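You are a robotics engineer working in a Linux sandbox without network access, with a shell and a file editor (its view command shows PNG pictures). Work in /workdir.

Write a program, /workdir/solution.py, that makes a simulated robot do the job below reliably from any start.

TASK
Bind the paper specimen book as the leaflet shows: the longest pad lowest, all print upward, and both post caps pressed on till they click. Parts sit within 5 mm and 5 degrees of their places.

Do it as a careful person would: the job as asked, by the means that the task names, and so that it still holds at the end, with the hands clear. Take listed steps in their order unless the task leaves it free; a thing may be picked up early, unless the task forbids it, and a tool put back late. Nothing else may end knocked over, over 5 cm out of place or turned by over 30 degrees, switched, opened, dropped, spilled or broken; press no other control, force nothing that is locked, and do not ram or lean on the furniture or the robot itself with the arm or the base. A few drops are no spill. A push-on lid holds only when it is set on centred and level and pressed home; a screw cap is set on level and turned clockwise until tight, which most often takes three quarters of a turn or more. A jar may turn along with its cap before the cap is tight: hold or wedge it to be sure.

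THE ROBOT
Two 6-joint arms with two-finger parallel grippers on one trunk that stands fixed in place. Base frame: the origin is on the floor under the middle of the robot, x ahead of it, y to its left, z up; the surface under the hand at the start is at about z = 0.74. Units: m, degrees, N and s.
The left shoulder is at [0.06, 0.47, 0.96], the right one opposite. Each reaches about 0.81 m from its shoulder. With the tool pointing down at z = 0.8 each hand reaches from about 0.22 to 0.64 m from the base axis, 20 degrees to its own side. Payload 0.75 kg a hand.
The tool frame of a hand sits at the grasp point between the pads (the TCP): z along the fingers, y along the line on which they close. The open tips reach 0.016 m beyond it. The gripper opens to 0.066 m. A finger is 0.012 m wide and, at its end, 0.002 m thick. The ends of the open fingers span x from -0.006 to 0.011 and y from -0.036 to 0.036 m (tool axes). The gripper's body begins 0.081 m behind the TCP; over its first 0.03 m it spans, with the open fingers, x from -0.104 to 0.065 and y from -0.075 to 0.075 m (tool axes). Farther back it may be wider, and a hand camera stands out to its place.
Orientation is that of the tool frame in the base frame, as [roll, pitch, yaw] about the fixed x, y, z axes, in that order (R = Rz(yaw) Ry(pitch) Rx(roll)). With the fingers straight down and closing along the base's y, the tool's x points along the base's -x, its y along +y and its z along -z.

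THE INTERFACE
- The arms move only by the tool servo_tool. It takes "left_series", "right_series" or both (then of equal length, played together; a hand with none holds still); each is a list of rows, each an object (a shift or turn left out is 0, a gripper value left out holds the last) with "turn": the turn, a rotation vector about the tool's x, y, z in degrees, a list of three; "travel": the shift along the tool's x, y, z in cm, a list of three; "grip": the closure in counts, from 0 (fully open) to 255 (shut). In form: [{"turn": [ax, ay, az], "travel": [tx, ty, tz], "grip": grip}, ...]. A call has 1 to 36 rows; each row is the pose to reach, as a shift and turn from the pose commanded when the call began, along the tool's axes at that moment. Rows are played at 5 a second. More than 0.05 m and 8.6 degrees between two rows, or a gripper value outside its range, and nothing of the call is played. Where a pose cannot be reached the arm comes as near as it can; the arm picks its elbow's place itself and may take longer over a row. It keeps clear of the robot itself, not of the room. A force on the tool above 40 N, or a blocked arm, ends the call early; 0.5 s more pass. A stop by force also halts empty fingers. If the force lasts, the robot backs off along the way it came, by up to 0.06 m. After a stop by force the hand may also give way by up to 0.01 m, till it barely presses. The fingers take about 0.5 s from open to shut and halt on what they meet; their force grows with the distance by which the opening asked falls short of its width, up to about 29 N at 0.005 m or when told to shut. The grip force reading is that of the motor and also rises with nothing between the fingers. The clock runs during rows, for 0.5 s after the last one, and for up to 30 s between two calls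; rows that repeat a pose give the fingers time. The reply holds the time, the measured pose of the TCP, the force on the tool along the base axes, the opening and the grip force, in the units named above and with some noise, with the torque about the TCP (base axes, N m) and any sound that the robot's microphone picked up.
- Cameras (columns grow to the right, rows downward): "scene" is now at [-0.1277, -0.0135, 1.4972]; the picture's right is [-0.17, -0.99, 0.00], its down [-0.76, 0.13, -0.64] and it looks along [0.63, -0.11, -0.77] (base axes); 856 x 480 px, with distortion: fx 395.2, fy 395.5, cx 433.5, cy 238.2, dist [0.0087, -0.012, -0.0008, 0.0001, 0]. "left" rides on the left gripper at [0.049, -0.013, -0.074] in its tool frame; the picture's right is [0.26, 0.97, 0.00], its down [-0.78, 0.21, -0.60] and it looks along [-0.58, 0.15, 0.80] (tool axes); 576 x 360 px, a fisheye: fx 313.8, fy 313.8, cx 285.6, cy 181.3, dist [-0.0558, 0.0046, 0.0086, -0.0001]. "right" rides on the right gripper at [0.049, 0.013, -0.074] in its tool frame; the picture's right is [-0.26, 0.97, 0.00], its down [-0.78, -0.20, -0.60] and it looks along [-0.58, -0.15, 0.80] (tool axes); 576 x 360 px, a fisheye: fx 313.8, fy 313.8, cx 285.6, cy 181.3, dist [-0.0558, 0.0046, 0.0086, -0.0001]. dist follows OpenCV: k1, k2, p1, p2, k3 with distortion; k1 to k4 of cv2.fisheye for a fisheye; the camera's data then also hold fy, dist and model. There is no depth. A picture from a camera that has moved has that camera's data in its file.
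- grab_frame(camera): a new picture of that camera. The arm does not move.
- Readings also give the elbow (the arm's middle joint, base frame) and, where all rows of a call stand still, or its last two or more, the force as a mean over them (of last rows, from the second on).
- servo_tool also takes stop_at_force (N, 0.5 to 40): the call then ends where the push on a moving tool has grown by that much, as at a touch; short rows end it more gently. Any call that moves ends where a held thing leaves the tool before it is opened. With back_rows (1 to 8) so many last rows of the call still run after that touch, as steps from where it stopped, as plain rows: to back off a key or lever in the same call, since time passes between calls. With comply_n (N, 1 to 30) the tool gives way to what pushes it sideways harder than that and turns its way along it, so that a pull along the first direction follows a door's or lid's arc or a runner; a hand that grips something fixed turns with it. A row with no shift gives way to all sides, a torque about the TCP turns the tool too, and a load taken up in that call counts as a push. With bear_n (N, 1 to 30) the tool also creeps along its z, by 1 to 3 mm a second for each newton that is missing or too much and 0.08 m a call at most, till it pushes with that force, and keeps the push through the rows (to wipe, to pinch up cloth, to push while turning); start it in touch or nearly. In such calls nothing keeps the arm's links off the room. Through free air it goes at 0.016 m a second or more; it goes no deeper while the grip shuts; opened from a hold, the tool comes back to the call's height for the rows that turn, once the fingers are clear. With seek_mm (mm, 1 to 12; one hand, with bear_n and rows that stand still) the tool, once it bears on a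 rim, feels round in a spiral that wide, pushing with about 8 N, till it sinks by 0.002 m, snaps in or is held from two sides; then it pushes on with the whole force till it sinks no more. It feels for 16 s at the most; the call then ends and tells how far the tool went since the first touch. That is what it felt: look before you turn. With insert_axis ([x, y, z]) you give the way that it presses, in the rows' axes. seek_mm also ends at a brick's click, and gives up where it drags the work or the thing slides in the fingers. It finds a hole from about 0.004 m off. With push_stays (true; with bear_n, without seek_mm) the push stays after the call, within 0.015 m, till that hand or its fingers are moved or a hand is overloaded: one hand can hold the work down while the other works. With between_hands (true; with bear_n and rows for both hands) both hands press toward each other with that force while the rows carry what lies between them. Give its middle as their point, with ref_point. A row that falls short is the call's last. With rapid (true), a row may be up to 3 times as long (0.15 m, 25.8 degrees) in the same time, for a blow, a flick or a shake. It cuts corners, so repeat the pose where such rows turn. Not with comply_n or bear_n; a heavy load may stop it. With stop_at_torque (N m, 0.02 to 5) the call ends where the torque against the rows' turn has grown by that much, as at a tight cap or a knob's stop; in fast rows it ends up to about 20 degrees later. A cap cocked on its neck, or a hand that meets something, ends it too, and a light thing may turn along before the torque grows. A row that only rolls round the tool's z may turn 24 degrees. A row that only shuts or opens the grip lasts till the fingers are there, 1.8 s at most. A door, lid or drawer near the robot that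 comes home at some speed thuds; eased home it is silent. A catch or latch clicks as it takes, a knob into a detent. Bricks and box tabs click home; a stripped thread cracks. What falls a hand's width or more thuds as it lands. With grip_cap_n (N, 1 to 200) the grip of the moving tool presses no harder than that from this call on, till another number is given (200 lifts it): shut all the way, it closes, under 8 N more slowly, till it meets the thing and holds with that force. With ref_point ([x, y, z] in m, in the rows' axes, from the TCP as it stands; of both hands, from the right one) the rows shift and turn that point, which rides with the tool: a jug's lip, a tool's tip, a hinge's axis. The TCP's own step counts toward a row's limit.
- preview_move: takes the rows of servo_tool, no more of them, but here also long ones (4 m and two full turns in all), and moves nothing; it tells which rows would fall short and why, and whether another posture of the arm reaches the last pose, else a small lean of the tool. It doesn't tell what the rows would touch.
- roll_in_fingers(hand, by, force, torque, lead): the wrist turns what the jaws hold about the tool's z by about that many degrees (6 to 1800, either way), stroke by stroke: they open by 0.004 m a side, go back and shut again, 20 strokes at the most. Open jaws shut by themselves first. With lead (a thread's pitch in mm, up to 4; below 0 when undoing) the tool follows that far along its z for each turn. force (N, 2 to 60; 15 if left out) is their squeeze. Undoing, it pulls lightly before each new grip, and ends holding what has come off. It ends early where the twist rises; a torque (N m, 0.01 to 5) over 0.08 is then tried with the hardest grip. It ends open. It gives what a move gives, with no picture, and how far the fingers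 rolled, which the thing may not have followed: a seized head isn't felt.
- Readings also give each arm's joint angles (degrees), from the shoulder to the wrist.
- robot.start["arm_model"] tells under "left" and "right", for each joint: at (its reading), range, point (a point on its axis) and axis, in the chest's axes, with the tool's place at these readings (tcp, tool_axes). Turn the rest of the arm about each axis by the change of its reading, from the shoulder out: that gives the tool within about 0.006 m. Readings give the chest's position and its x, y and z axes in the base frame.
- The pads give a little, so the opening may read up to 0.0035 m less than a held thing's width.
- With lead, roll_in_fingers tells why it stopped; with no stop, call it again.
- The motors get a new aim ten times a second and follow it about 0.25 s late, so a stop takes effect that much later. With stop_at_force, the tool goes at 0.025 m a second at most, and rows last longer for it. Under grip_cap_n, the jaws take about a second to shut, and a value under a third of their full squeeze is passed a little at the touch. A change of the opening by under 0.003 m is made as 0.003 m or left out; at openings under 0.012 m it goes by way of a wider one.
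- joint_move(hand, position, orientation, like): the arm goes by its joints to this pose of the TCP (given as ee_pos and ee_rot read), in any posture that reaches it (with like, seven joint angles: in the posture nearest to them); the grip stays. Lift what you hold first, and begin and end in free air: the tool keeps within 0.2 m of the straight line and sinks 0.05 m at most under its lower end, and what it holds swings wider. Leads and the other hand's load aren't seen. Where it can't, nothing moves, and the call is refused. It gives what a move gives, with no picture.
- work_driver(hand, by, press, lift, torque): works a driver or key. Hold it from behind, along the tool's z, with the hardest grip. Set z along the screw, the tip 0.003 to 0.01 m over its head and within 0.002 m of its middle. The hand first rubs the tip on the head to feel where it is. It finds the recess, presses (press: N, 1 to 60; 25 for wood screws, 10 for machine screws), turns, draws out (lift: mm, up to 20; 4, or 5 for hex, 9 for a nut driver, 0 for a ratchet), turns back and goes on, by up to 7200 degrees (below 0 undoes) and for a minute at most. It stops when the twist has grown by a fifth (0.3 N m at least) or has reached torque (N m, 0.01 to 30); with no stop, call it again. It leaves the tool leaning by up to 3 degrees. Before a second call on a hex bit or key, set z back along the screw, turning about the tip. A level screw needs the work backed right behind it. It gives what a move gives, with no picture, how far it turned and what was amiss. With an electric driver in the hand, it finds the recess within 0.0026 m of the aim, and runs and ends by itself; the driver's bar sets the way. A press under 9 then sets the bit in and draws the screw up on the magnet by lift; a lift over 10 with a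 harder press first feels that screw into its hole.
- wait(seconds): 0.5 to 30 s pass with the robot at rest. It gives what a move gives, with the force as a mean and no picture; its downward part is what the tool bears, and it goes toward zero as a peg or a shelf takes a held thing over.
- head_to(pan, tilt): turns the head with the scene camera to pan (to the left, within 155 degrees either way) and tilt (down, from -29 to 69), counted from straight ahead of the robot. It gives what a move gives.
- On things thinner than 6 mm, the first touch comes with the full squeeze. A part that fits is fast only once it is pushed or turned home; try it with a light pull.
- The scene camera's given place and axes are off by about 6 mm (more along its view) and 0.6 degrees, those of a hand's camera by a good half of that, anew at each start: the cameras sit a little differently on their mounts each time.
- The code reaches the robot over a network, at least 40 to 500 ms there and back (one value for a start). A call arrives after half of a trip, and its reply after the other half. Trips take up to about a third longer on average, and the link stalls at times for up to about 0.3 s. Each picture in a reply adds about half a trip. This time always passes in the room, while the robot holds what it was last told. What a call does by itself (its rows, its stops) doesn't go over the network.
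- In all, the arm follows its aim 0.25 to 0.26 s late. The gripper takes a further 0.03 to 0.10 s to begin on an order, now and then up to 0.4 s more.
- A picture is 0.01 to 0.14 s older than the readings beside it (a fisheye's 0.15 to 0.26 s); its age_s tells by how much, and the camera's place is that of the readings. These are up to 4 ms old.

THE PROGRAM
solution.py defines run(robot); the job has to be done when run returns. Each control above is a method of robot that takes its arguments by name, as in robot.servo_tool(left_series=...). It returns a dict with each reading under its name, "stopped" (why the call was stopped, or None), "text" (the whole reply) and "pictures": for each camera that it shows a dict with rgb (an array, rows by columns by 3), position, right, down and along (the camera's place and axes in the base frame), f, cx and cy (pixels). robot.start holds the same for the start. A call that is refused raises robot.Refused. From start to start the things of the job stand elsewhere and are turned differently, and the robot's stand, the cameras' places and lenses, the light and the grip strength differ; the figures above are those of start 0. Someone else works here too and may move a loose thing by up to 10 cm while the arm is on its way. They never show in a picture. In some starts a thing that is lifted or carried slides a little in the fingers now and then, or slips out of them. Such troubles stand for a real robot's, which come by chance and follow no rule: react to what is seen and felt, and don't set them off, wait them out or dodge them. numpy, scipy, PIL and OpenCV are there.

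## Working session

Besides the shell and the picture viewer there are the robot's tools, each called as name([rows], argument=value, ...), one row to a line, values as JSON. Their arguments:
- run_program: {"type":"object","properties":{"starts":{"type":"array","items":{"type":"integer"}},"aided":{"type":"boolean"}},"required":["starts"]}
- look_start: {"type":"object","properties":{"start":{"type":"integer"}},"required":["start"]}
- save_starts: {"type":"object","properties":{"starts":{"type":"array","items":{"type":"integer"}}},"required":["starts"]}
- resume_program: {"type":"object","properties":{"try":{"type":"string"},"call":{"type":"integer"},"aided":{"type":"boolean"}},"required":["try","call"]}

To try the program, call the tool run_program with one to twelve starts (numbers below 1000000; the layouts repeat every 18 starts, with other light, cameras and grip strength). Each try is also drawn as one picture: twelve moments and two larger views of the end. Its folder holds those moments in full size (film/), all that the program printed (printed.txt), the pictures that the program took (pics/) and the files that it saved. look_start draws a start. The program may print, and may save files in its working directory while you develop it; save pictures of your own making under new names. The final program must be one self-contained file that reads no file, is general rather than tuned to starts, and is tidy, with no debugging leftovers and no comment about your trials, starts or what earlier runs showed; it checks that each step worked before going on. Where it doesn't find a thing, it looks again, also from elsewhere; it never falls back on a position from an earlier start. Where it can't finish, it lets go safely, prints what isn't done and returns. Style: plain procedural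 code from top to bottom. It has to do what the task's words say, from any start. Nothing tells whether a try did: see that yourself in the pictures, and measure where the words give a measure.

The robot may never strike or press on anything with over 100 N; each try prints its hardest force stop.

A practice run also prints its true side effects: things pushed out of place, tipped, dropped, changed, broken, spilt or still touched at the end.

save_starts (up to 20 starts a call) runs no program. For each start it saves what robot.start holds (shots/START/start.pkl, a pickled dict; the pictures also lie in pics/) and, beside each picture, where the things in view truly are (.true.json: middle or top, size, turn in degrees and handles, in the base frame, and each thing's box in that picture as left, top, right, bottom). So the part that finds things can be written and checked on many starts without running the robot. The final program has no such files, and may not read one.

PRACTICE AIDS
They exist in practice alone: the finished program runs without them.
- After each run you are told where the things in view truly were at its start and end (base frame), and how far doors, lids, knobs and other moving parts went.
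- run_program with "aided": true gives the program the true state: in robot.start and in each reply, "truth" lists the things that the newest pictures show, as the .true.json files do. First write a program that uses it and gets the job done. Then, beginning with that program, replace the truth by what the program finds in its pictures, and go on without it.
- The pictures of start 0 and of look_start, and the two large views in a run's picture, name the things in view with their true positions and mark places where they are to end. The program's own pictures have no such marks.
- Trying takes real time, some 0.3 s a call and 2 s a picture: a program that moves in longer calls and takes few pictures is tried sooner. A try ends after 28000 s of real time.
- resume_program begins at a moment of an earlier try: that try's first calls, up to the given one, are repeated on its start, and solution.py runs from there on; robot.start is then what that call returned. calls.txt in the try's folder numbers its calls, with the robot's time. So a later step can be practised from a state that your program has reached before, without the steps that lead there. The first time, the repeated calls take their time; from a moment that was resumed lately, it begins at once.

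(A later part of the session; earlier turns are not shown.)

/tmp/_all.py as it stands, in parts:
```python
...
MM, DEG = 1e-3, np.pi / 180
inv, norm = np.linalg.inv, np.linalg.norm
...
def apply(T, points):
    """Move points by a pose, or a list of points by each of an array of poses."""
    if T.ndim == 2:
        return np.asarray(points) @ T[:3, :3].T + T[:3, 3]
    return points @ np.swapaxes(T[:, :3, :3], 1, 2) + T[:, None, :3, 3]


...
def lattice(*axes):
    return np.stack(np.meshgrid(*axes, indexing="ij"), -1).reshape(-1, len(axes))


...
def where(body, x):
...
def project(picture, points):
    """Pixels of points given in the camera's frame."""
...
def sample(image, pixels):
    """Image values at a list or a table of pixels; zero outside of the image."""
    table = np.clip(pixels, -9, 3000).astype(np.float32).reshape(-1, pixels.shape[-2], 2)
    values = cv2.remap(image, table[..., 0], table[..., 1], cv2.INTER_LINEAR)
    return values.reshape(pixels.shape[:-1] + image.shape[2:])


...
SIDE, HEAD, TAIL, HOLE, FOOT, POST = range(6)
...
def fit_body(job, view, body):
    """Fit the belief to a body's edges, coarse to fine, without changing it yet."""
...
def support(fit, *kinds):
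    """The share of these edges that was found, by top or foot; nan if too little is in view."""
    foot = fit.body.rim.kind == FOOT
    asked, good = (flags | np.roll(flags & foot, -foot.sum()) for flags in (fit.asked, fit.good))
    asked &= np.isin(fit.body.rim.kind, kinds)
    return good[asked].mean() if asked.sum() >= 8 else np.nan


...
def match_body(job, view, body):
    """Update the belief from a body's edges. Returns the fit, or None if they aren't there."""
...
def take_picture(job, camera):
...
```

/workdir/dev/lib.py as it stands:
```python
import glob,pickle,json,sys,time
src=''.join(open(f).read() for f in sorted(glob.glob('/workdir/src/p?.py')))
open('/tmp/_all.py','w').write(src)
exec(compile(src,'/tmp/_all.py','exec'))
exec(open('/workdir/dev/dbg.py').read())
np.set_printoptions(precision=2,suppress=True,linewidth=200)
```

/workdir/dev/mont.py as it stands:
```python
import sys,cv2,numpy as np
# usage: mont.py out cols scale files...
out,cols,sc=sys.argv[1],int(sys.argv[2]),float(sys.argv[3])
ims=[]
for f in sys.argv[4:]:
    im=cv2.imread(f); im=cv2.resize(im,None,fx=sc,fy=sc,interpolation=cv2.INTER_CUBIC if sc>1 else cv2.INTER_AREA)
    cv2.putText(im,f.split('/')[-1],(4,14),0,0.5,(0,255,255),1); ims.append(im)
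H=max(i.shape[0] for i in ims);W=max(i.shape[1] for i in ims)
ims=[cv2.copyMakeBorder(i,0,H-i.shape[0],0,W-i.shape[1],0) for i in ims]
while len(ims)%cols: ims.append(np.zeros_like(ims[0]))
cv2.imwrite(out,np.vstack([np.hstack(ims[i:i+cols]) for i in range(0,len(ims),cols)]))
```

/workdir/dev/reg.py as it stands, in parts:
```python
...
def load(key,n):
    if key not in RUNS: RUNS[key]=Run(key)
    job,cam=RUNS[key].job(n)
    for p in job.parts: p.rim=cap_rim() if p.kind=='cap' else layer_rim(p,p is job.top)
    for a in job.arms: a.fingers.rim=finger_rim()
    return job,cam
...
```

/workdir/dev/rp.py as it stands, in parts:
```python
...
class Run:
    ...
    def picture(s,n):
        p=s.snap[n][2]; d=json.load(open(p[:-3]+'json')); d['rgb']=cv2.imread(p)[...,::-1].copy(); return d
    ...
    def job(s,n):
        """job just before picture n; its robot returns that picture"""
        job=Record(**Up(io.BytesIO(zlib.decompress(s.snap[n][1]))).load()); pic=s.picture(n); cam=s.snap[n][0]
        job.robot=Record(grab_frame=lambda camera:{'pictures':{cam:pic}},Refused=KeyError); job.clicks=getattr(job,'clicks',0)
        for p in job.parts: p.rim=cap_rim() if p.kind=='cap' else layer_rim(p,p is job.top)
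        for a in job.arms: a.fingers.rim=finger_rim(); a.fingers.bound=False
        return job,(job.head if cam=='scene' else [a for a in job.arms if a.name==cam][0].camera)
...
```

```bash
cd /workdir; cat dev/dbg.py dev/hooks.py dev/lg.sh dev/mk.sh; dev/lg.sh 017_start5 195 300 | cut -c1-220
```

```text
TRUE_NAME={'back board':'back board','front cover':'front cover','spine bar':'spine bar',**{c+' pad':c+' paper pad' for c in 'green pink blue yellow orange white'.split()}}
def true_poses(job,things):
    out={}
    for part in job.parts:
        c=[t for t in things if t['name']==TRUE_NAME.get(part.name,'post cap')]
        if part.kind=='cap':
            if part.known: c=sorted(c,key=lambda t:norm(np.array(t['centre'])-where(part,job.x)[:3,3]))
            else: c=c[part.name[0]=='s':]
        if c:
            t=c[0]; T=flat(*t['centre'][:2],t['foot_top_z'][0],t['yaw']*DEG); out[part.name]=T@pose((-(part.low[0]+part.high[0])/2,0,0))
    return out
def drawn(job,view,finds=(),s=2):
    im=cv2.resize(view.picture['rgb'][...,::-1],None,fx=s,fy=s,interpolation=cv2.INTER_CUBIC); eye=where(view.camera,job.x)
    px=lambda u:tuple(np.round(np.clip((u+.5)*s-.5,-99,9999)).astype(int))
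    for b in [p for p in job.parts if p.known]+([view.camera.parent.fingers] if view.camera.parent and view.camera.parent.grip==0 else []):
        g=predict_edges(view,job.x,b)
        for u in g.pixels[visible_edges(job,view,job.x,b,g)]: cv2.circle(im,px(u),1,(0,0,255),-1)
    cs,_=cv2.findContours(cv2.resize(np.uint8(view.clear<.5),None,fx=s,fy=s),cv2.RETR_LIST,cv2.CHAIN_APPROX_SIMPLE); cv2.drawContours(im,cs,-1,(255,0,255),1)
    for f in finds:
        for u in f.pixels[f.good]: cv2.circle(im,px(u),1,(0,255,0),-1)
    return im

# ======== dev hooks
import pickle, zlib, time, traceback, os
np.set_printoptions(precision=2,suppress=True,linewidth=220)
LOG=open('log.txt','w'); ST=Record(n=0,clock=0,truth=None,depth=0,fits=[],view=None,replies=[]); SNAP=open('snap.pkl','wb')
def log(*a): print(f'[{ST.n:3d} {ST.clock:6.1f}]','  '*ST.depth,*a,file=LOG,flush=True)
def six(T): return np.round(as_six(T)/spread(1,1),1)
def xyy(T): return f'({T[0,3]:.3f},{T[1,3]:.3f},{T[2,3]:.4f},{yaw_of(T)/DEG:.0f})'
class Proxy:
    def __init__(s,r): s.r=r; s.start=r.start; s.Refused=r.Refused
    def __getattr__(s,name):
        def call(**k):
            ST.n+=1
            try: r=getattr(s.r,name)(**k)
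            except s.Refused as e: log('REFUSED',name,e); raise
            if name!='grab_frame': ST.last=r
            ST.clock=r.get('clock',ST.clock)
            if r.get('truth') is not None and name=='grab_frame': ST.truth=r['truth']
            ST.replies.append((ST.n,name,k,{a:b for a,b in r.items() if a!='pictures'}))
            t=r.get('text',''); extra=[l for l in t.split('\n') if l.strip() and not l.startswith(('left','right','clock','chest','head pan','stops so'))]
            if any(w in t.lower() for w in ('heard','click','thud','sound','short','stopp','slid','left the','crack','block')): log('TEXT',' | '.join(extra)[:300])
            return r
        return call
import io
class Pk(pickle.Pickler):
    def reducer_override(s,o): return (SimpleNamespace,(),o.__dict__) if type(o) is Record else NotImplemented
def dumps(o): b=io.BytesIO(); Pk(b).dump(o); return b.getvalue()
def snapshot(job,tag,**more):
    d={k:v for k,v in vars(job).items() if k!='robot'}
    pickle.dump((ST.n,tag,more,zlib.compress(dumps(d),1)),SNAP); SNAP.flush()
def short(a):
    if isinstance(a,Record): return getattr(a,'name',None) or str(tuple(round(float(k),3) if isinstance(k,float) else k for k in getattr(a,'key',())))
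    if isinstance(a,np.ndarray) and a.shape==(4,4): return xyy(a)
    return str(round(a,4) if isinstance(a,float) else a)[:30]
def traced(name,after=None):
    f=globals()[name]
    def g(job,*a,**k):
        log(name,*[short(v) for v in a]); ST.depth+=1; t=time.process_time()
        try:
            r=f(job,*a,**k)
            if after: after(job,r,*a,**k)
            return r
        except Setback as e:
            if not hasattr(e,'said'): e.said=1; log('SETBACK',e)
            raise
        finally: ST.depth-=1
    globals()[name]=g
def truth_of(job,part):
    ts=[t for t in ST.truth or [] if t['name']==TRUE_NAME.get(part.name,'post cap')]
    if not ts: return ''
    T=where(part,job.x); c=apply(T,(part.low+part.high)/2); t=min(ts,key=lambda t:norm(np.array(t['centre'])[:2]-c[:2]))
    d=(c-t['centre'])/MM
    if part.kind=='board': d[2]=(T[2,3]-t['foot_top_z'][0])/MM
    return f" err{np.round(d,1)} yaw{(yaw_of(T)/DEG-t['yaw']+180)%360-180:.0f} ttilt{t['tilt']}"
_tp=take_picture
def take_picture(job,camera):
    snapshot(job,'pic',camera=camera.parent.name if camera.parent else 'scene')
    ST.view=_tp(job,camera); ST.fits=[]; return ST.view
_mb=match_body
def match_body(job,view,body):
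    f=_mb(job,view,body); ST.fits.append((body,f)); return f
_look=look
def look(job,arm,*wanted):
    try: return _look(job,arm,*wanted)
    finally:
        cv2.imwrite(f'd{ST.n:03d}.jpg',drawn(job,ST.view,[f for _,f in ST.fits if f],1.5),[1,85])
        log('look',' '.join(('*' if b in wanted else '')+b.name.split()[0][:5]+':'+('--' if f is None else '/'.join('.' if np.isnan(support(f,k)) else f'{support(f,k)*9.49:.0f}' for k in (SIDE,HEAD,TAIL,HOLE,POST))) for b,f in ST.fits),
            *[truth_of(job,p) for p in wanted])
        if arm.held:
            g=inv(where(arm,job.x)@pose(FINGERTIPS,pointing_down(0)))@where(arm.held,job.x)
            log('     held',six(g),'in book',six(in_book(job,arm.held)) if norm(in_book(job,arm.held)[:3,3])<.13 else '')
_send=send
def send(job,arm,aims,**o):
    try: _send(job,arm,aims,**o)
    finally:
        if VERBOSE or o or abs(ST.last[arm.name+'_contact_force'][2])>10: log('  .',len(aims),xyy(where(arm,job.x)@pose(FINGERTIPS)),'F',ST.last[arm.name+'_contact_force'],'op',arm.opening,o or '')
VERBOSE=False
def after_survey(job,r):
    cv2.imwrite(f'd{ST.n:03d}.jpg',drawn(job,ST.view,[],1.5),[1,85])
    log('found',' '.join(p.name.split()[0][:5]+(':?' if not p.known else truth_of(job,p).split(' ttilt')[0].replace(' err','')) for p in job.parts if not p.bound or p is job.board))
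def after_land(job,r,arm,T,spot,within,beyond=0): log('landed',np.round((apply(where(arm,job.x),spot)-apply(T,spot))/MM,1),'rot',six(inv(T)@where(arm,job.x))[3:],'F',ST.last[arm.name+'_contact_force'])
def after_open(job,r,arm,o): log('opening',arm.opening,ST.last[arm.name+'_finger_force'])
def after_plan(job,r): log('PLAN',*[short(v) for v in r])
def after_cal(job,r,arm): log('cal',job.x[arm.slot[:9]]/DEG,np.sqrt(np.diag(job.P)[arm.slot[:9]])/DEG)
for n,a in dict(survey=after_survey,plan_step=after_plan,calibrate=after_cal,search=None,take=None,put_down=None,drag=None,thread=None,fit_cap=None,press_home=None,match_anew=None,recover=None,land=after_land,set_opening=after_open,come_down=None,reach_for=None).items(): traced(n,a)
_run=run
def run(robot):
    try: _run(Proxy(robot))
    except Exception: log(traceback.format_exc()); raise
    finally: log('END cpu',round(time.process_time())); pickle.dump(ST.replies,open('replies.pkl','wb'))
#!/bin/bash
# lg.sh rundir from to : log lines between call numbers
awk -v a=$2 -v b=$3 '{n=substr($0,2,index($0," ")>2&&substr($0,5,1)!=" "?4:3)+0; if(n>=a&&n<=b) print}' runs/$1/log.txt | grep -vE "set_opening|reach_for|plan_step|\] +(land|come_down|survey)( |$)" | sed -E 's/^\[ *([0-9]+) +[0-9.]+\] +/\1 /; s/  +/ /g' | cut -c1-${4:-170}
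#!/bin/bash
# mk.sh [extra files]: solution with dev hooks
cd /workdir; cat src/p?.py dev/dbg.py dev/hooks.py "$@" > solution.py; python -m py_compile solution.py && echo ok
197 landed [-0.9 0.1 0.8] rot [ 0.2 0.4 -0.1] F [-12.5, -2.8, -0.5]
198 opening 0.066 0.1
201 found back[ 0.2 -0.5 0. ] yaw1 orang[-14.9 10.8 0. ] yaw-179 white[2.9 0.9 0.2] yaw-1 front[-1. 2.6 -2.3] yaw-1 spine[ 2.3 -0.1 -0.5] yaw180 first[-3.9 3. 0. ] yaw108
201 PLAN orange pad right ('bind', 0.006, 0, 0) None
201 take right orange pad ('bind', 0.006, 0, 0)
204 match_anew () orange pad
204 SETBACK the orange pad lies the other way round
204 look finge:9/./././. *orang:-- *orang:-- *orang:-- *orang:-- *orang:-- *orang:-- *orang:9/9/8/9/. err[-0.6 1.7 -0.1] yaw-0 ttilt0
204 recover left
204 recover right
205 opening 0.066 0.1
209 found back[ 0.2 -0.5 0. ] yaw1 orang[-0.6 1.7 -0.1] yaw-0 white[1.8 2.7 0.2] yaw-1 front[-1.9 3.9 -2.3] yaw-1 spine[ 1.6 1.4 -0.5] yaw180 first[-4.7 4.4 0. ] yaw108 s
209 PLAN orange pad right ('carry', 0.05, 0, 0) (0.270,0.005,0.7400,-57)
209 take right orange pad ('carry', 0.05, 0, 0)
212 look finge:9/./././. *orang:9/./9/./. white:9/9/9/./. err[-0.5 1.5 -0.2] yaw-0 ttilt0
214 look finge:9/./././. *orang:9/./9/./. white:9/9/././. err[-0.2 1.3 -0.1] yaw-0 ttilt0
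218 landed [-1.3 -0.7 -0.7] rot [ 0.5 -0. 0.1] F [-3.1, -6.0, -1.6]
219 opening 0.0549 29.1
220 put_down right (0.270,0.005,0.7400,-57)
224 landed [-0.3 -2.5 -0.4] rot [ 0.7 -0.4 0.3] F [-0.4, 0.7, -1.3]
225 opening 0.0659 0.0
229 found back[ 0.2 -0.5 0. ] yaw1 orang[1.6 5.2 0. ] yaw0 white[-0.8 2. 0.2] yaw-0 front[-2.1 3.7 -2.3] yaw-1 spine[ 1.4 1.3 -0.5] yaw180 first[-4.9 4.3 0. ] yaw108 seco
229 PLAN orange pad right ('bind', 0.006, 0, 0) None
229 take right orange pad ('bind', 0.006, 0, 0)
232 look finge:9/./././. *orang:9/9/9/9/. white:9/9/9/./. front:9/9/././. spine:9/9/././. err[-0.2 2.3 -0. ] yaw-0 ttilt0
234 look finge:9/./././. *orang:9/9/8/9/. white:9/9/././. front:9/9/././. err[0.1 2.2 0.1] yaw-0 ttilt0
237 landed [-1.2 -0.9 0.7] rot [ 0.5 -0.4 0.1] F [-0.7, -2.1, 0.2]
238 opening 0.0552 29.2
239 TEXT stopped in row 6 (right hand): the held thing left the tool; the commanded pose is now the measured one
239 SETBACK the right arm was stopped: stopped in row 6 (right hand): the held thing left the tool; the commanded pose is now the measured one
239 recover left
239 recover right
240 opening 0.0656 0.1
241 opening 0.0656 0.2
245 found back[ 0.2 -0.5 0. ] yaw1 orang[ 0.2 -0.3 0. ] yaw1 white[-0.6 2.6 0. ] yaw-0 front[ 0.6 -1.2 -0.8] yaw-0 spine[ 0.4 -0. -0.4] yaw180 first[-4.8 3.9 0. ] yaw108 
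245 PLAN orange pad right ('bind', 0.006, 0, 0) None
245 take right orange pad ('bind', 0.006, 0, 0)
248 look finge:9/./././. *orang:9/9/9/9/. white:9/9/9/./. spine:9/9/././. front:9/9/././. err[-0.3 1.3 -0. ] yaw0 ttilt0
250 look finge:9/./././. *orang:9/9/9/9/. white:9/9/././. front:9/9/././. err[-0.1 1.2 0.1] yaw0 ttilt0
253 landed [-0.7 -0.6 -0.7] rot [ 0.3 -0.2 0.3] F [5.1, 11.1, 0.7]
254 opening 0.0552 29.3
255 thread right
258 look *orang:9/9/7/9/. *yello:9/9/./9/9 white:9/./7/./. spine:8/9/8/./. err[ 1. -0.4 -1. ] yaw0 ttilt6 err[1.7 0.2 0.1] yaw1 ttilt0
258 held [-6.5 -0.1 -0.6 -0.5 7.3 0.1] in book [12.3 -0.2 86.1 -0.4 7. -1.1]
260 look *orang:9/9/7/9/. yello:9/9/./9/. white:9/./././. spine:./7/9/./. err[ 0.7 -0.5 0.1] yaw0 ttilt1
260 held [-6.5 -0.1 -0.5 -0.5 7.4 0.1] in book [-1.4 -1.2 75.6 -0.4 0.6 0. ]
262 landed [-0.5 -0.1 -2.1] rot [-0.4 -0.1 0.1] F [-4.1, 0.5, -1.0]
263 look *orang:9/9/7/9/. yello:9/9/./9/. white:9/./././. spine:8/9/9/./. err[ 1.3 0.1 -0.4] yaw0 ttilt2
263 held [-6.6 -0.1 -0.4 -0.5 7.5 0. ] in book [ 0.1 0.6 67.6 0.6 0.1 -0.4]
266 opening 0.066 0.0
268 look finge:9/./././. *orang:9/9/6/9/9 white:9/./9/./. spine:9/9/9/./. green:./9/9/./. pink:./4/9/./. err[ 3.5 -0.2 3.4] yaw1 ttilt0
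268 SETBACK the orange pad does not lie flat
268 recover left
268 recover right
269 opening 0.066 0.1
273 found back[ 1.2 -1. -0. ] yaw1 white[0.6 2.7 0. ] yaw-0 front[ 1.6 -2.6 -0.8] yaw0 spine[ 1.6 -0.8 -0.5] yaw-179 first[-4.4 3.8 0. ] yaw108 secon[-5.5 2.7 0. ] yaw21
273 press_home right orange pad
276 look finge:9/./././. *orang:9/9/1/9/8 white:9/./9/./. spine:9/9/9/./. err[ 2.5 -0.1 3. ] yaw1 ttilt0
277 opening 0.0 22.9
282 landed [0.8 0.1 2.1] rot [-0.3 -0.3 0. ] F [-3.3, -0.1, 6.2]
285 opening 0.0659 0.0
286 look finge:9/./././. *orang:9/9/2/9/9 white:9/9/9/./. spine:9/9/9/./. err[2.5 0.2 2.7] yaw1 ttilt0
286 SETBACK the orange pad does not lie flat
286 recover left
286 recover right
287 opening 0.0659 0.0
291 found back[ 0.3 -0.6 -0.1] yaw1 white[1.8 1. 0.2] yaw-1 front[ 1.5 -2.6 -0.8] yaw0 spine[ 1. 0.9 -0.6] yaw-180 first[-4.5 3.8 0. ] yaw108 secon[-5.6 2.7 0. ] yaw21
291 press_home right orange pad
294 look finge:9/./././. *orang:9/9/3/9/8 white:9/9/9/./. spine:9/9/9/./. err[2.4 0.1 2.3] yaw1 ttilt0
295 opening 0.0 22.4
299 landed [1.6 0.5 1.6] rot [-0. -0.1 0.2] F [5.3, 1.2, 6.3]
```

```bash
cd /workdir; cat dev/rp.py dev/reg.py dev/dv.py
```

```text
exec(open('/workdir/dev/lib.py').read())
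import zlib,io,os
class Up(pickle.Unpickler):
    def find_class(s,m,n): return Record if n=='SimpleNamespace' else super().find_class(m,n)
class Run:
    def __init__(s,k):
        k=str(k); s.dir=glob.glob(f'/workdir/runs/{int(k.split(":")[0]):03d}_'+('start'+k.split(':')[1] if ':' in k else '*'))[0]; s.snap={}; f=open(s.dir+'/snap.pkl','rb')
        files=[p for p in sorted(glob.glob(s.dir+'/pics/*.png'),key=lambda p:int(os.path.basename(p).split('_')[0])) if not os.path.basename(p).startswith('000_')]
        try: s.replies={n:(name,k,r) for n,name,k,r in pickle.load(open(s.dir+'/replies.pkl','rb'))}
        except Exception: s.replies={}
        for p in files:
            try: n,tag,more,z=pickle.load(f)
            except EOFError: break
            assert more['camera'] in p,(p,more); s.snap[n+1]=(more['camera'],z,p)
    def picture(s,n):
        p=s.snap[n][2]; d=json.load(open(p[:-3]+'json')); d['rgb']=cv2.imread(p)[...,::-1].copy(); return d
    def truth(s,n): return s.replies[n][2].get('truth')
    def job(s,n):
        """job just before picture n; its robot returns that picture"""
        job=Record(**Up(io.BytesIO(zlib.decompress(s.snap[n][1]))).load()); pic=s.picture(n); cam=s.snap[n][0]
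        job.robot=Record(grab_frame=lambda camera:{'pictures':{cam:pic}},Refused=KeyError); job.clicks=getattr(job,'clicks',0)
        for p in job.parts: p.rim=cap_rim() if p.kind=='cap' else layer_rim(p,p is job.top)
        for a in job.arms: a.fingers.rim=finger_rim(); a.fingers.bound=False
        return job,(job.head if cam=='scene' else [a for a in job.arms if a.name==cam][0].camera)
def six(T): return np.round(as_six(T)/spread(1,1),1)
class Fake:
    """replays the recorded replies, loosely following the order of calls"""
    class Refused(Exception): pass
    def __init__(s,run,n): s.run=run; s.n=n-1; s.last=None
    def grab_frame(s,camera):
        s.n=min(k for k in s.run.snap if k>s.n); assert s.run.snap[s.n][0]==camera,(s.n,camera)
        s.last=s.run.replies[s.n][2]; return {**s.last,'pictures':{camera:s.run.picture(s.n)}}
    def servo_tool(s,**k):
        shut=[v for a,v in k.items() if 'series' in a][0][0]['grip']
        grip=lambda n:[v for a,v in s.run.replies[n][1].items() if 'series' in a][0][0]['grip']
        n=s.n+1
        while n in s.run.replies and s.run.replies[n][0]!='grab_frame':
            if s.run.replies[n][0]=='servo_tool' and grip(n)==shut: 
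                if s.run.replies[s.n][0]=='servo_tool' and grip(s.n)==shut and n>s.n+1: break
                s.n=n; break
            if s.run.replies[n][0]=='servo_tool' and s.run.replies[s.n][0]=='servo_tool' and grip(s.n)==shut: break
            n+=1
        return s.run.replies[s.n][2]
    def joint_move(s,**k):
        if s.run.replies[s.n+1][0]=='joint_move': s.n+=1
        return s.run.replies[s.n][2]
def err_of(job,part,truth):
    ts=[t for t in truth or [] if t['name']==TRUE_NAME.get(part.name,'post cap')]
    if not ts: return None
    T=where(part,job.x); c=apply(T,(part.low+part.high)/2); t=min(ts,key=lambda t:norm(np.array(t['centre'])[:2]-c[:2]))
    return (c-t['centre'])/MM
exec(open('/workdir/dev/rp.py').read())
# reg.py mode runs... : re-match the wanted parts of all looks; mode 'p' also tries from displaced beliefs
import re,multiprocessing as mp
cv2.setNumThreads(1)
def cases(key):
    r=Run(key); out=[]
    for l in open(r.dir+'/log.txt'):
        m=re.match(r'\[ *(\d+) .*look .*\*',l)
        if m and int(m.group(1)) in r.snap: out.append((key,int(m.group(1)),list(dict.fromkeys(re.findall(r'\*(\w+):',l)))))
    return out
RUNS={}
def load(key,n):
    if key not in RUNS: RUNS[key]=Run(key)
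    job,cam=RUNS[key].job(n)
    for p in job.parts: p.rim=cap_rim() if p.kind=='cap' else layer_rim(p,p is job.top)
    for a in job.arms: a.fingers.rim=finger_rim()
    return job,cam
def sup(f): return '--' if f is None else '/'.join('.' if np.isnan(support(f,k)) else f'{support(f,k)*9.49:.0f}' for k in (SIDE,HEAD,TAIL,HOLE,POST))
def one(c):
    key,n,names=c; job,cam=load(key,n); arm=cam.parent
    W=[[p for p in job.parts if p.name.startswith(k)][0] for k in names]
    v=take_picture(job,cam)
    if arm.grip==0: match_body(job,v,arm.fingers)
    out=[]
    for p in W:
        x0,P0=job.x.copy(),job.P.copy()
        f=match_body(job,v,p); rel=inv(where(cam,job.x))@where(p,job.x); x1,P1=job.x,job.P
        tr=[]
        if f and sys.argv[1]=='p' and p is not arm.held:
            root=job.board if p.bound else p; a0=root.anchor.copy(); rng=np.random.default_rng(n)
            for d in ([7,0,0],[-7,0,0],[16,0,0],[-16,0,0],list(rng.normal(0,1,3)*[4,4,3]),list(rng.normal(0,1,3)*[15,15,10])):
                job.x,job.P=x0.copy(),P0.copy(); root.anchor=a0@flat(d[0]*MM,d[1]*MM,0,d[2]*DEG); loosen(job,root,LYING)
                g=match_body(job,v,p); e=as_six(inv(rel)@inv(where(cam,job.x))@where(p,job.x))
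                tr.append((np.round(d),sup(g),norm(e[:2])/MM))
            root.anchor=a0; job.x,job.P=x1,P1
        out.append((key,n,p.name,p is arm.held,p.bound,sup(f),rel,tr))
    return out
if __name__=='__main__':
    C=[c for k in sys.argv[2:] for c in cases(k) if not (k=='16:9' and c[1]>203 and c[1]<297) and not (k=='16:3' and c[1]>180)]
    with mp.Pool(os.cpu_count()) as P: R=[o for r in P.map(one,C,4) for o in r]
    try: old=pickle.load(open('/tmp/reg_ref.pkl','rb'))
    except Exception: old={}
    pickle.dump({r[:3]:r for r in R},open('/tmp/reg_new.pkl','wb'))
    for key,n,name,held,bound,s,rel,tr in R:
        o=old.get((key,n,name)); d=norm(as_six(inv(o[6])@rel)[:3])/MM if o else 0
        low=s=='--' or any(c.isdigit() and int(c)<7 for c in s)
        if low or d>0.6: print(key,n,name,'held'*held,'bound'*bound,s,'was',o and o[5],'moved %.1f'%d)
    T=[(r,t) for r in R for t in r[7]]
    for i in range(6 if T else 0):
        t=[r[7][i] for r in R if r[7]]; print('perturb',i,'right',sum(s!='--' and e<1.5 for _,s,e in t),'none',sum(s=='--' for _,s,e in t),'WRONG',sum(s!='--' and e>=1.5 for _,s,e in t))
    W=[(r[0],r[1],r[2][:5],'b'*r[4],t[0],t[1],round(t[2],1)) for r,t in T if t[1]!='--' and t[2]>=1.5]
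    for w in W[:int(os.environ.get('N',25))]: print(*w)
    print(len(R),'fits')
exec(open('/workdir/dev/rp.py').read())
# dv.py run/n/partidx ... : draw one fit each (green = found, red = asked but not found)
ims=[]
for spec in sys.argv[1:]:
    key,n,i=spec.split('/'); job,cam=Run(key).job(int(n)); v=take_picture(job,cam); p=job.parts[int(i)]
    if cam.parent.grip==0: match_body(job,v,cam.parent.fingers)
    f=fit_body(job,v,p); print(spec,p.name,[round(float(support(f,k)),2) for k in range(6)],'asked',[int((f.asked&(p.rim.kind==k)).sum()) for k in range(6)],'maha %.1f'%((f.x-job.x)@np.linalg.solve(job.P,f.x-job.x)),'top',rim_colours(job,v,job.x,p)[[5,40]].round().tolist(),'table',v.table.round())
    g=predict_edges(v,f.x,p); c=np.median(g.pixels[f.asked],0); S=float(os.environ.get("S",3)); W_,H_=int(600/S),int(540/S); x0,y0=int(np.clip(c[0]-W_/2,0,576-W_)),int(np.clip(c[1]-H_/2,0,360-H_))
    im=cv2.resize(v.picture['rgb'][y0:y0+H_,x0:x0+W_,::-1],None,fx=S,fy=S,interpolation=cv2.INTER_CUBIC)
    for u,ok in zip(g.pixels[f.asked],f.good[f.asked]): cv2.circle(im,tuple(np.round((u-(x0,y0)+.5)*S-.5).astype(int).tolist()),1,(0,255,0) if ok else (255,0,255),-1)
    cv2.putText(im,spec,(4,14),0,.5,(0,255,255),1); ims.append(im)
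while len(ims)%3 and len(ims)>3: ims.append(ims[0]*0)
cv2.imwrite('/workdir/v.png',np.vstack([np.hstack(ims[i:i+3]) for i in range(0,len(ims),3)]))
```

```bash
cd /workdir; export OMP_NUM_THREADS=1 OPENBLAS_NUM_THREADS=1; dev/lg.sh 017_start5 300 390 | cut -c1-200 | grep -v -E "recover|opening"; python dev/mont.py m.png 2 1 runs/017_start5/d268.jpg runs/017_start5/d276.jpg runs/017_start5/d366.jpg runs/017_start5/d386.jpg
```

```text
303 look finge:9/./././. *orang:9/9/2/9/9 white:9/9/9/./. spine:9/9/9/./. err[2.7 0. 1.9] yaw1 ttilt0
303 SETBACK the orange pad does not lie flat
308 found back[ 0.6 -0.7 -0.1] yaw1 white[2.4 0.1 0.3] yaw-0 front[ 1.5 -2.7 -0.8] yaw0 spine[ 1.6 0.7 -0.7] yaw180 first[-4.5 3.7 0. ] yaw108 secon[-5.6 2.7 0. ] yaw21
308 press_home right orange pad
311 look finge:9/./././. *orang:9/9/1/9/9 white:9/9/9/./. spine:9/9/9/./. err[2.5 0. 1.9] yaw1 ttilt0
316 landed [ 0.5 -1. 1.2] rot [ 0. -0.4 0.2] F [-0.8, 0.3, 4.9]
320 look finge:9/./././. *orang:9/9/1/9/9 white:9/./9/./. spine:9/9/9/./. err[2.4 0.2 1.7] yaw1 ttilt0
320 SETBACK the orange pad does not lie flat
325 found back[ 0.3 -0.6 -0.1] yaw1 white[2.3 0.3 0.4] yaw-1 front[ 1.4 -2.7 -0.8] yaw0 spine[ 1.4 0.9 -0.8] yaw-180 first[-4.5 3.8 0. ] yaw108 secon[-5.6 2.7 0. ] yaw21
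325 PLAN white pad right ('bind', 0.004, 0, 0) None
325 take right white pad ('bind', 0.004, 0, 0)
328 look finge:9/./././. *white:9/9/9/9/. orang:9/./9/./. spine:9/9/9/./. pink:9/./9/./. blue:././9/./. err[0.1 1.8 0.4] yaw-1 ttilt0
330 look finge:9/./././. *white:9/9/7/9/. orang:-- spine:9/9/9/./. pink:9/./9/./. blue:9/./9/./. err[0.2 1.9 0.4] yaw-1 ttilt0
333 landed [-1.6 -1.4 -0.3] rot [ 0.3 -0.2 0.2] F [-8.4, -6.6, -1.0]
335 thread right
338 look *white:5/9/9/9/. *orang:9/9/./9/8 spine:9/9/8/./. err[2.2 1. 0.4] yaw-0 ttilt0 err[ 2.1 -0.1 2.3] yaw1 ttilt0
338 held [-5.6 -0.1 -1. -0.2 1.9 0.1] in book [12.9 -0.7 88.6 -0.1 1.5 -0.1]
340 look *white:4/9/9/9/. orang:9/9/././. spine:9/9/9/./. err[1.9 0.1 1.3] yaw-0 ttilt1
340 held [-5.6 -0.2 -1. -0.3 1.9 0. ] in book [-0.5 -0.3 73.6 -0.4 0.3 -0.3]
348 landed [-0.1 -0.1 -0.1] rot [0.1 0.3 0.2] F [-0.7, -0.1, 1.3]
349 match_anew () white pad
349 look *white:-- *white:4/9/9/9/. orang:9/9/././. spine:9/9/9/./. err[2. 0.9 1.3] yaw-0 ttilt1
349 held [-5.6 -0.2 -1. -0.4 2. 0. ] in book [-0.1 -0. 69.8 0.1 0.4 -0.2]
352 look *white:4/9/9/9/. *orang:9/8/./9/8 spine:6/9/6/./. err[2.2 0.6 1.1] yaw-1 ttilt2 err[2.4 0.9 2.2] yaw0 ttilt0
352 held [-5.6 -0.1 -1. -0.1 2. 0.2] in book [10.8 1.2 89.2 0.2 -0. 1. ]
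354 look *white:7/9/9/9/. orang:9/9/././. spine:9/9/9/./. err[1.2 0.2 2.1] yaw1 ttilt2
354 held [-5.6 -0.1 -0.8 0.2 3.1 0.3] in book [-1.5 -0.3 75.6 -0. 1.9 -0. ]
360 landed [ 0.2 0.4 -0.8] rot [-0.4 1.7 0.4] F [-8.3, -0.7, 0.1]
361 look *white:4/9/9/9/. orang:9/9/././. spine:9/9/9/./. err[ 2.1 -0.1 0.7] yaw0 ttilt2
361 held [-6. -0.1 -0.4 0.2 4.9 0.3] in book [-0.1 -0.2 69.3 0.8 3.4 -0.7]
364 look *white:5/8/9/9/. *orang:9/9/./9/7 spine:7/8/8/./. err[2. 0.5 0. ] yaw-0 ttilt2 err[ 2. -0.1 2.2] yaw0 ttilt0
364 held [-5.9 -0.1 -0.7 -0.1 4.8 0.1] in book [10.6 0.3 90.1 -0.4 -0.1 0.2]
366 match_anew () white pad
366 look *white:-- *white:-- err[1.9 0.1 1.1] yaw-0 ttilt1
366 held [-5.9 -0.1 -0.7 -0.1 4.8 0.1] in book [-0.9 -0.6 74.5 -0.4 0.3 0. ]
366 SETBACK the white pad is not where it was
368 put_down right (0.433,-0.139,0.7403,-93)
374 landed [-1.6 -0.5 -0. ] rot [ 0.5 -0.6 0.3] F [2.4, 2.1, -0.5]
381 found back[-1.4 -3. -0.1] yaw3 white[5.2 2.9 0.4] yaw0 front[ 1.5 -2.3 -0.8] yaw0 spine[ 0.3 1. -0.8] yaw179 first[-4.4 4.1 0. ] yaw108 secon[-5.5 3. 0. ] yaw21
381 PLAN white pad right ('bind', 0.004, 0, 0) None
381 take right white pad ('bind', 0.004, 0, 0)
384 look finge:9/./././. *white:9/9/9/9/. orang:9/./9/./. spine:9/9/9/./. pink:8/./9/./. green:9/./9/./. err[0.5 1.1 0.4] yaw0 ttilt0
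386 match_anew () white pad
386 look finge:8/./././. *white:-- *white:-- *white:-- *white:-- *white:-- *white:-- *white:-- err[ 51.5 -80.9 0.4] yaw-11 ttilt0
386 SETBACK the white pad is not where it was
390 END cpu 63
```

View /workdir/m.png

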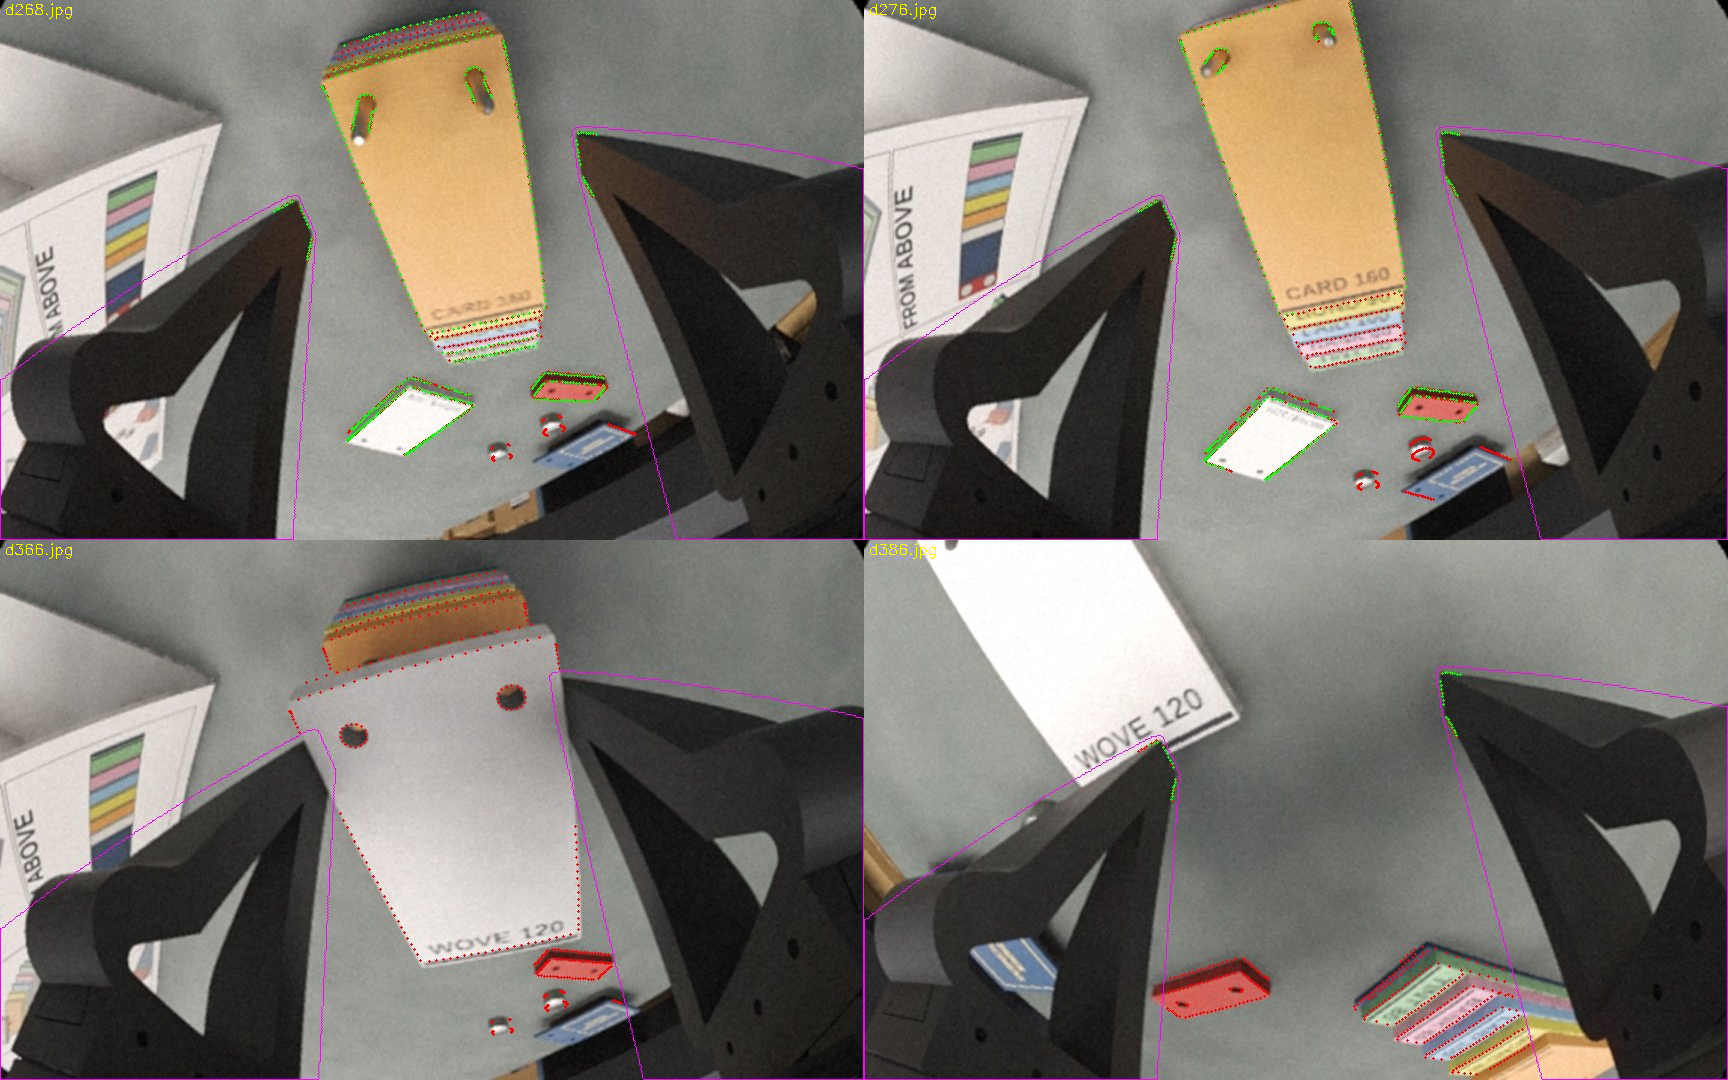

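```bash
cd /workdir; export OMP_NUM_THREADS=1 OPENBLAS_NUM_THREADS=1; cat > dev/tail.py <<'E'
exec(open('/workdir/dev/rp.py').read())
# tail.py run/n/idx ... : rectified tail region and its profile
ims=[]
for spec in sys.argv[1:]:
    key,n,i=spec.split('/'); job,cam=Run(key).job(int(n)); v=take_picture(job,cam); p=job.parts[int(i)]
    if cam.parent.grip==0: match_body(job,v,cam.parent.fingers)
    f=fit_body(job,v,p); x=f.x
    xs=p.high[0]+np.arange(-16,10,.1)*MM; ys=np.arange(-32,32,.25)*MM
    pts=lattice(xs,ys,[p.high[2]]); px=project(v.picture,apply(inv(where(cam,x))@where(p,x),pts)).reshape(len(xs),len(ys),2)
    a=sample(v.picture['rgb'].astype(np.float32),px); b=sample(v.unprinted[.5],px)
    im=np.hstack([a,b]).clip(0,255).astype(np.uint8)[...,::-1].copy(); im[160,::4]=(0,0,255)
    cv2.putText(im,spec+' %.1fpx/mm %.2f'%(norm(px[170,128]-px[160,128]),support(f,TAIL)),(4,14),0,.5,(0,0,255),1); ims.append(im)
while len(ims)%3: ims.append(ims[0]*0)
cv2.imwrite('/workdir/v.png',np.vstack([np.hstack(ims[i:i+3]) for i in range(0,len(ims),3)]))
E
python dev/tail.py 17:8/137/4 17:2/241/4 17:5/126/4 17:5/268/5 17:5/258/5 17:5/212/5 17:5/214/5 17:5/330/6 17:5/338/6
```

```text
(no output)
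```

View /workdir/v.png

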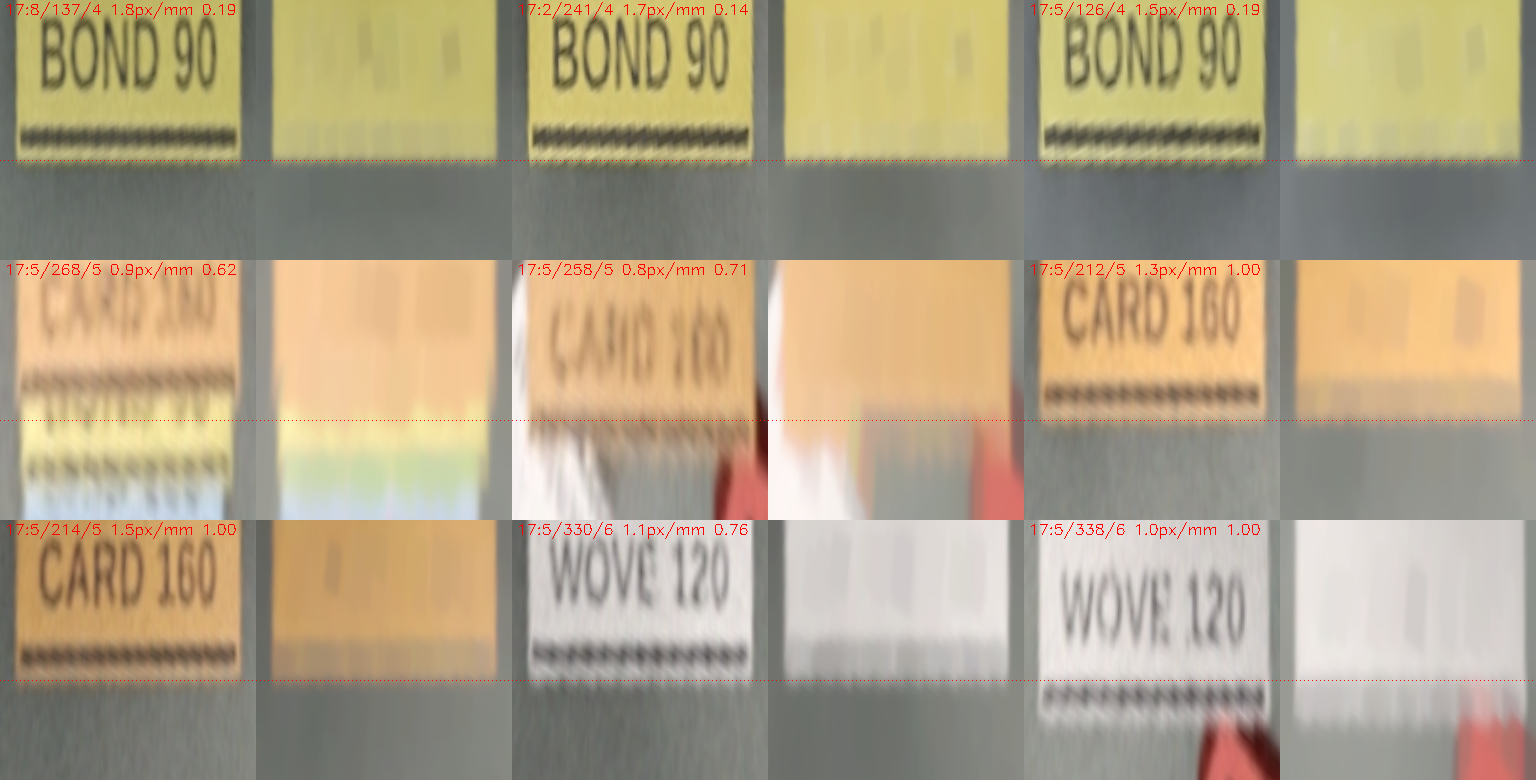

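```bash
cd /workdir; export OMP_NUM_THREADS=1 OPENBLAS_NUM_THREADS=1; cat dev/ed.py dev/lib.py; python - <<'E'
import json,glob
s=set()
for f in glob.glob('shots/*/pics/000_scene.true.json')+glob.glob('shots/*/000_scene.true.json'):
    d=json.load(open(f))
    for t in (d if isinstance(d,list) else d['things']): s.add((t['name'],t.get('tilt'),tuple(sorted(t))))
for x in sorted(s,key=str): print(x)
E
(time python dev/reg.py n 17:5 17:8 17:2 17:4 >/tmp/r0.txt) 2>&1 | grep real; cp /tmp/reg_new.pkl /tmp/reg_ref.pkl; tail -1 /tmp/r0.txt; wc -l /tmp/r0.txt
```

```text
def edit(path,*pairs):
    s=open(path).read()
    for a,b in pairs:
        assert s.count(a)==1,(path,a,s.count(a)); s=s.replace(a,b)
    open(path,'w').write(s)
def between(path,a,b,new):
    s=open(path).read(); i=s.index(a); j=s.index(b,i) if b else len(s); open(path,'w').write(s[:i]+new+s[j:])
import glob,pickle,json,sys,time
src=''.join(open(f).read() for f in sorted(glob.glob('/workdir/src/p?.py')))
open('/tmp/_all.py','w').write(src)
exec(compile(src,'/tmp/_all.py','exec'))
exec(open('/workdir/dev/dbg.py').read())
np.set_printoptions(precision=2,suppress=True,linewidth=200)
('back board', 0, ('box', 'centre', 'foot_top_z', 'name', 'size', 'tilt', 'yaw'))
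('blue paper pad', 0, ('box', 'centre', 'foot_top_z', 'name', 'size', 'tilt', 'yaw'))
('cover rest', 0, ('centre', 'foot_top_z', 'name', 'size', 'tilt', 'yaw'))
('front cover', 0, ('box', 'centre', 'foot_top_z', 'name', 'size', 'tilt', 'yaw'))
('green paper pad', 0, ('box', 'centre', 'foot_top_z', 'name', 'size', 'tilt', 'yaw'))
('orange paper pad', 0, ('box', 'centre', 'foot_top_z', 'name', 'size', 'tilt', 'yaw'))
('pink paper pad', 0, ('box', 'centre', 'foot_top_z', 'name', 'size', 'tilt', 'yaw'))
('post cap', 0, ('box', 'centre', 'foot_top_z', 'name', 'size', 'tilt', 'yaw'))
('post cap', 0, ('centre', 'foot_top_z', 'name', 'size', 'tilt', 'yaw'))
('specimen book leaflet', 0, ('box', 'centre', 'foot_top_z', 'name', 'size', 'tilt', 'yaw'))
('spine bar', 0, ('box', 'centre', 'foot_top_z', 'name', 'size', 'tilt', 'yaw'))
('white paper pad', 0, ('box', 'centre', 'foot_top_z', 'name', 'size', 'tilt', 'yaw'))
('yellow paper pad', 0, ('box', 'centre', 'foot_top_z', 'name', 'size', 'tilt', 'yaw'))
real	0m15.130s
289 fits
63 /tmp/r0.txt
```

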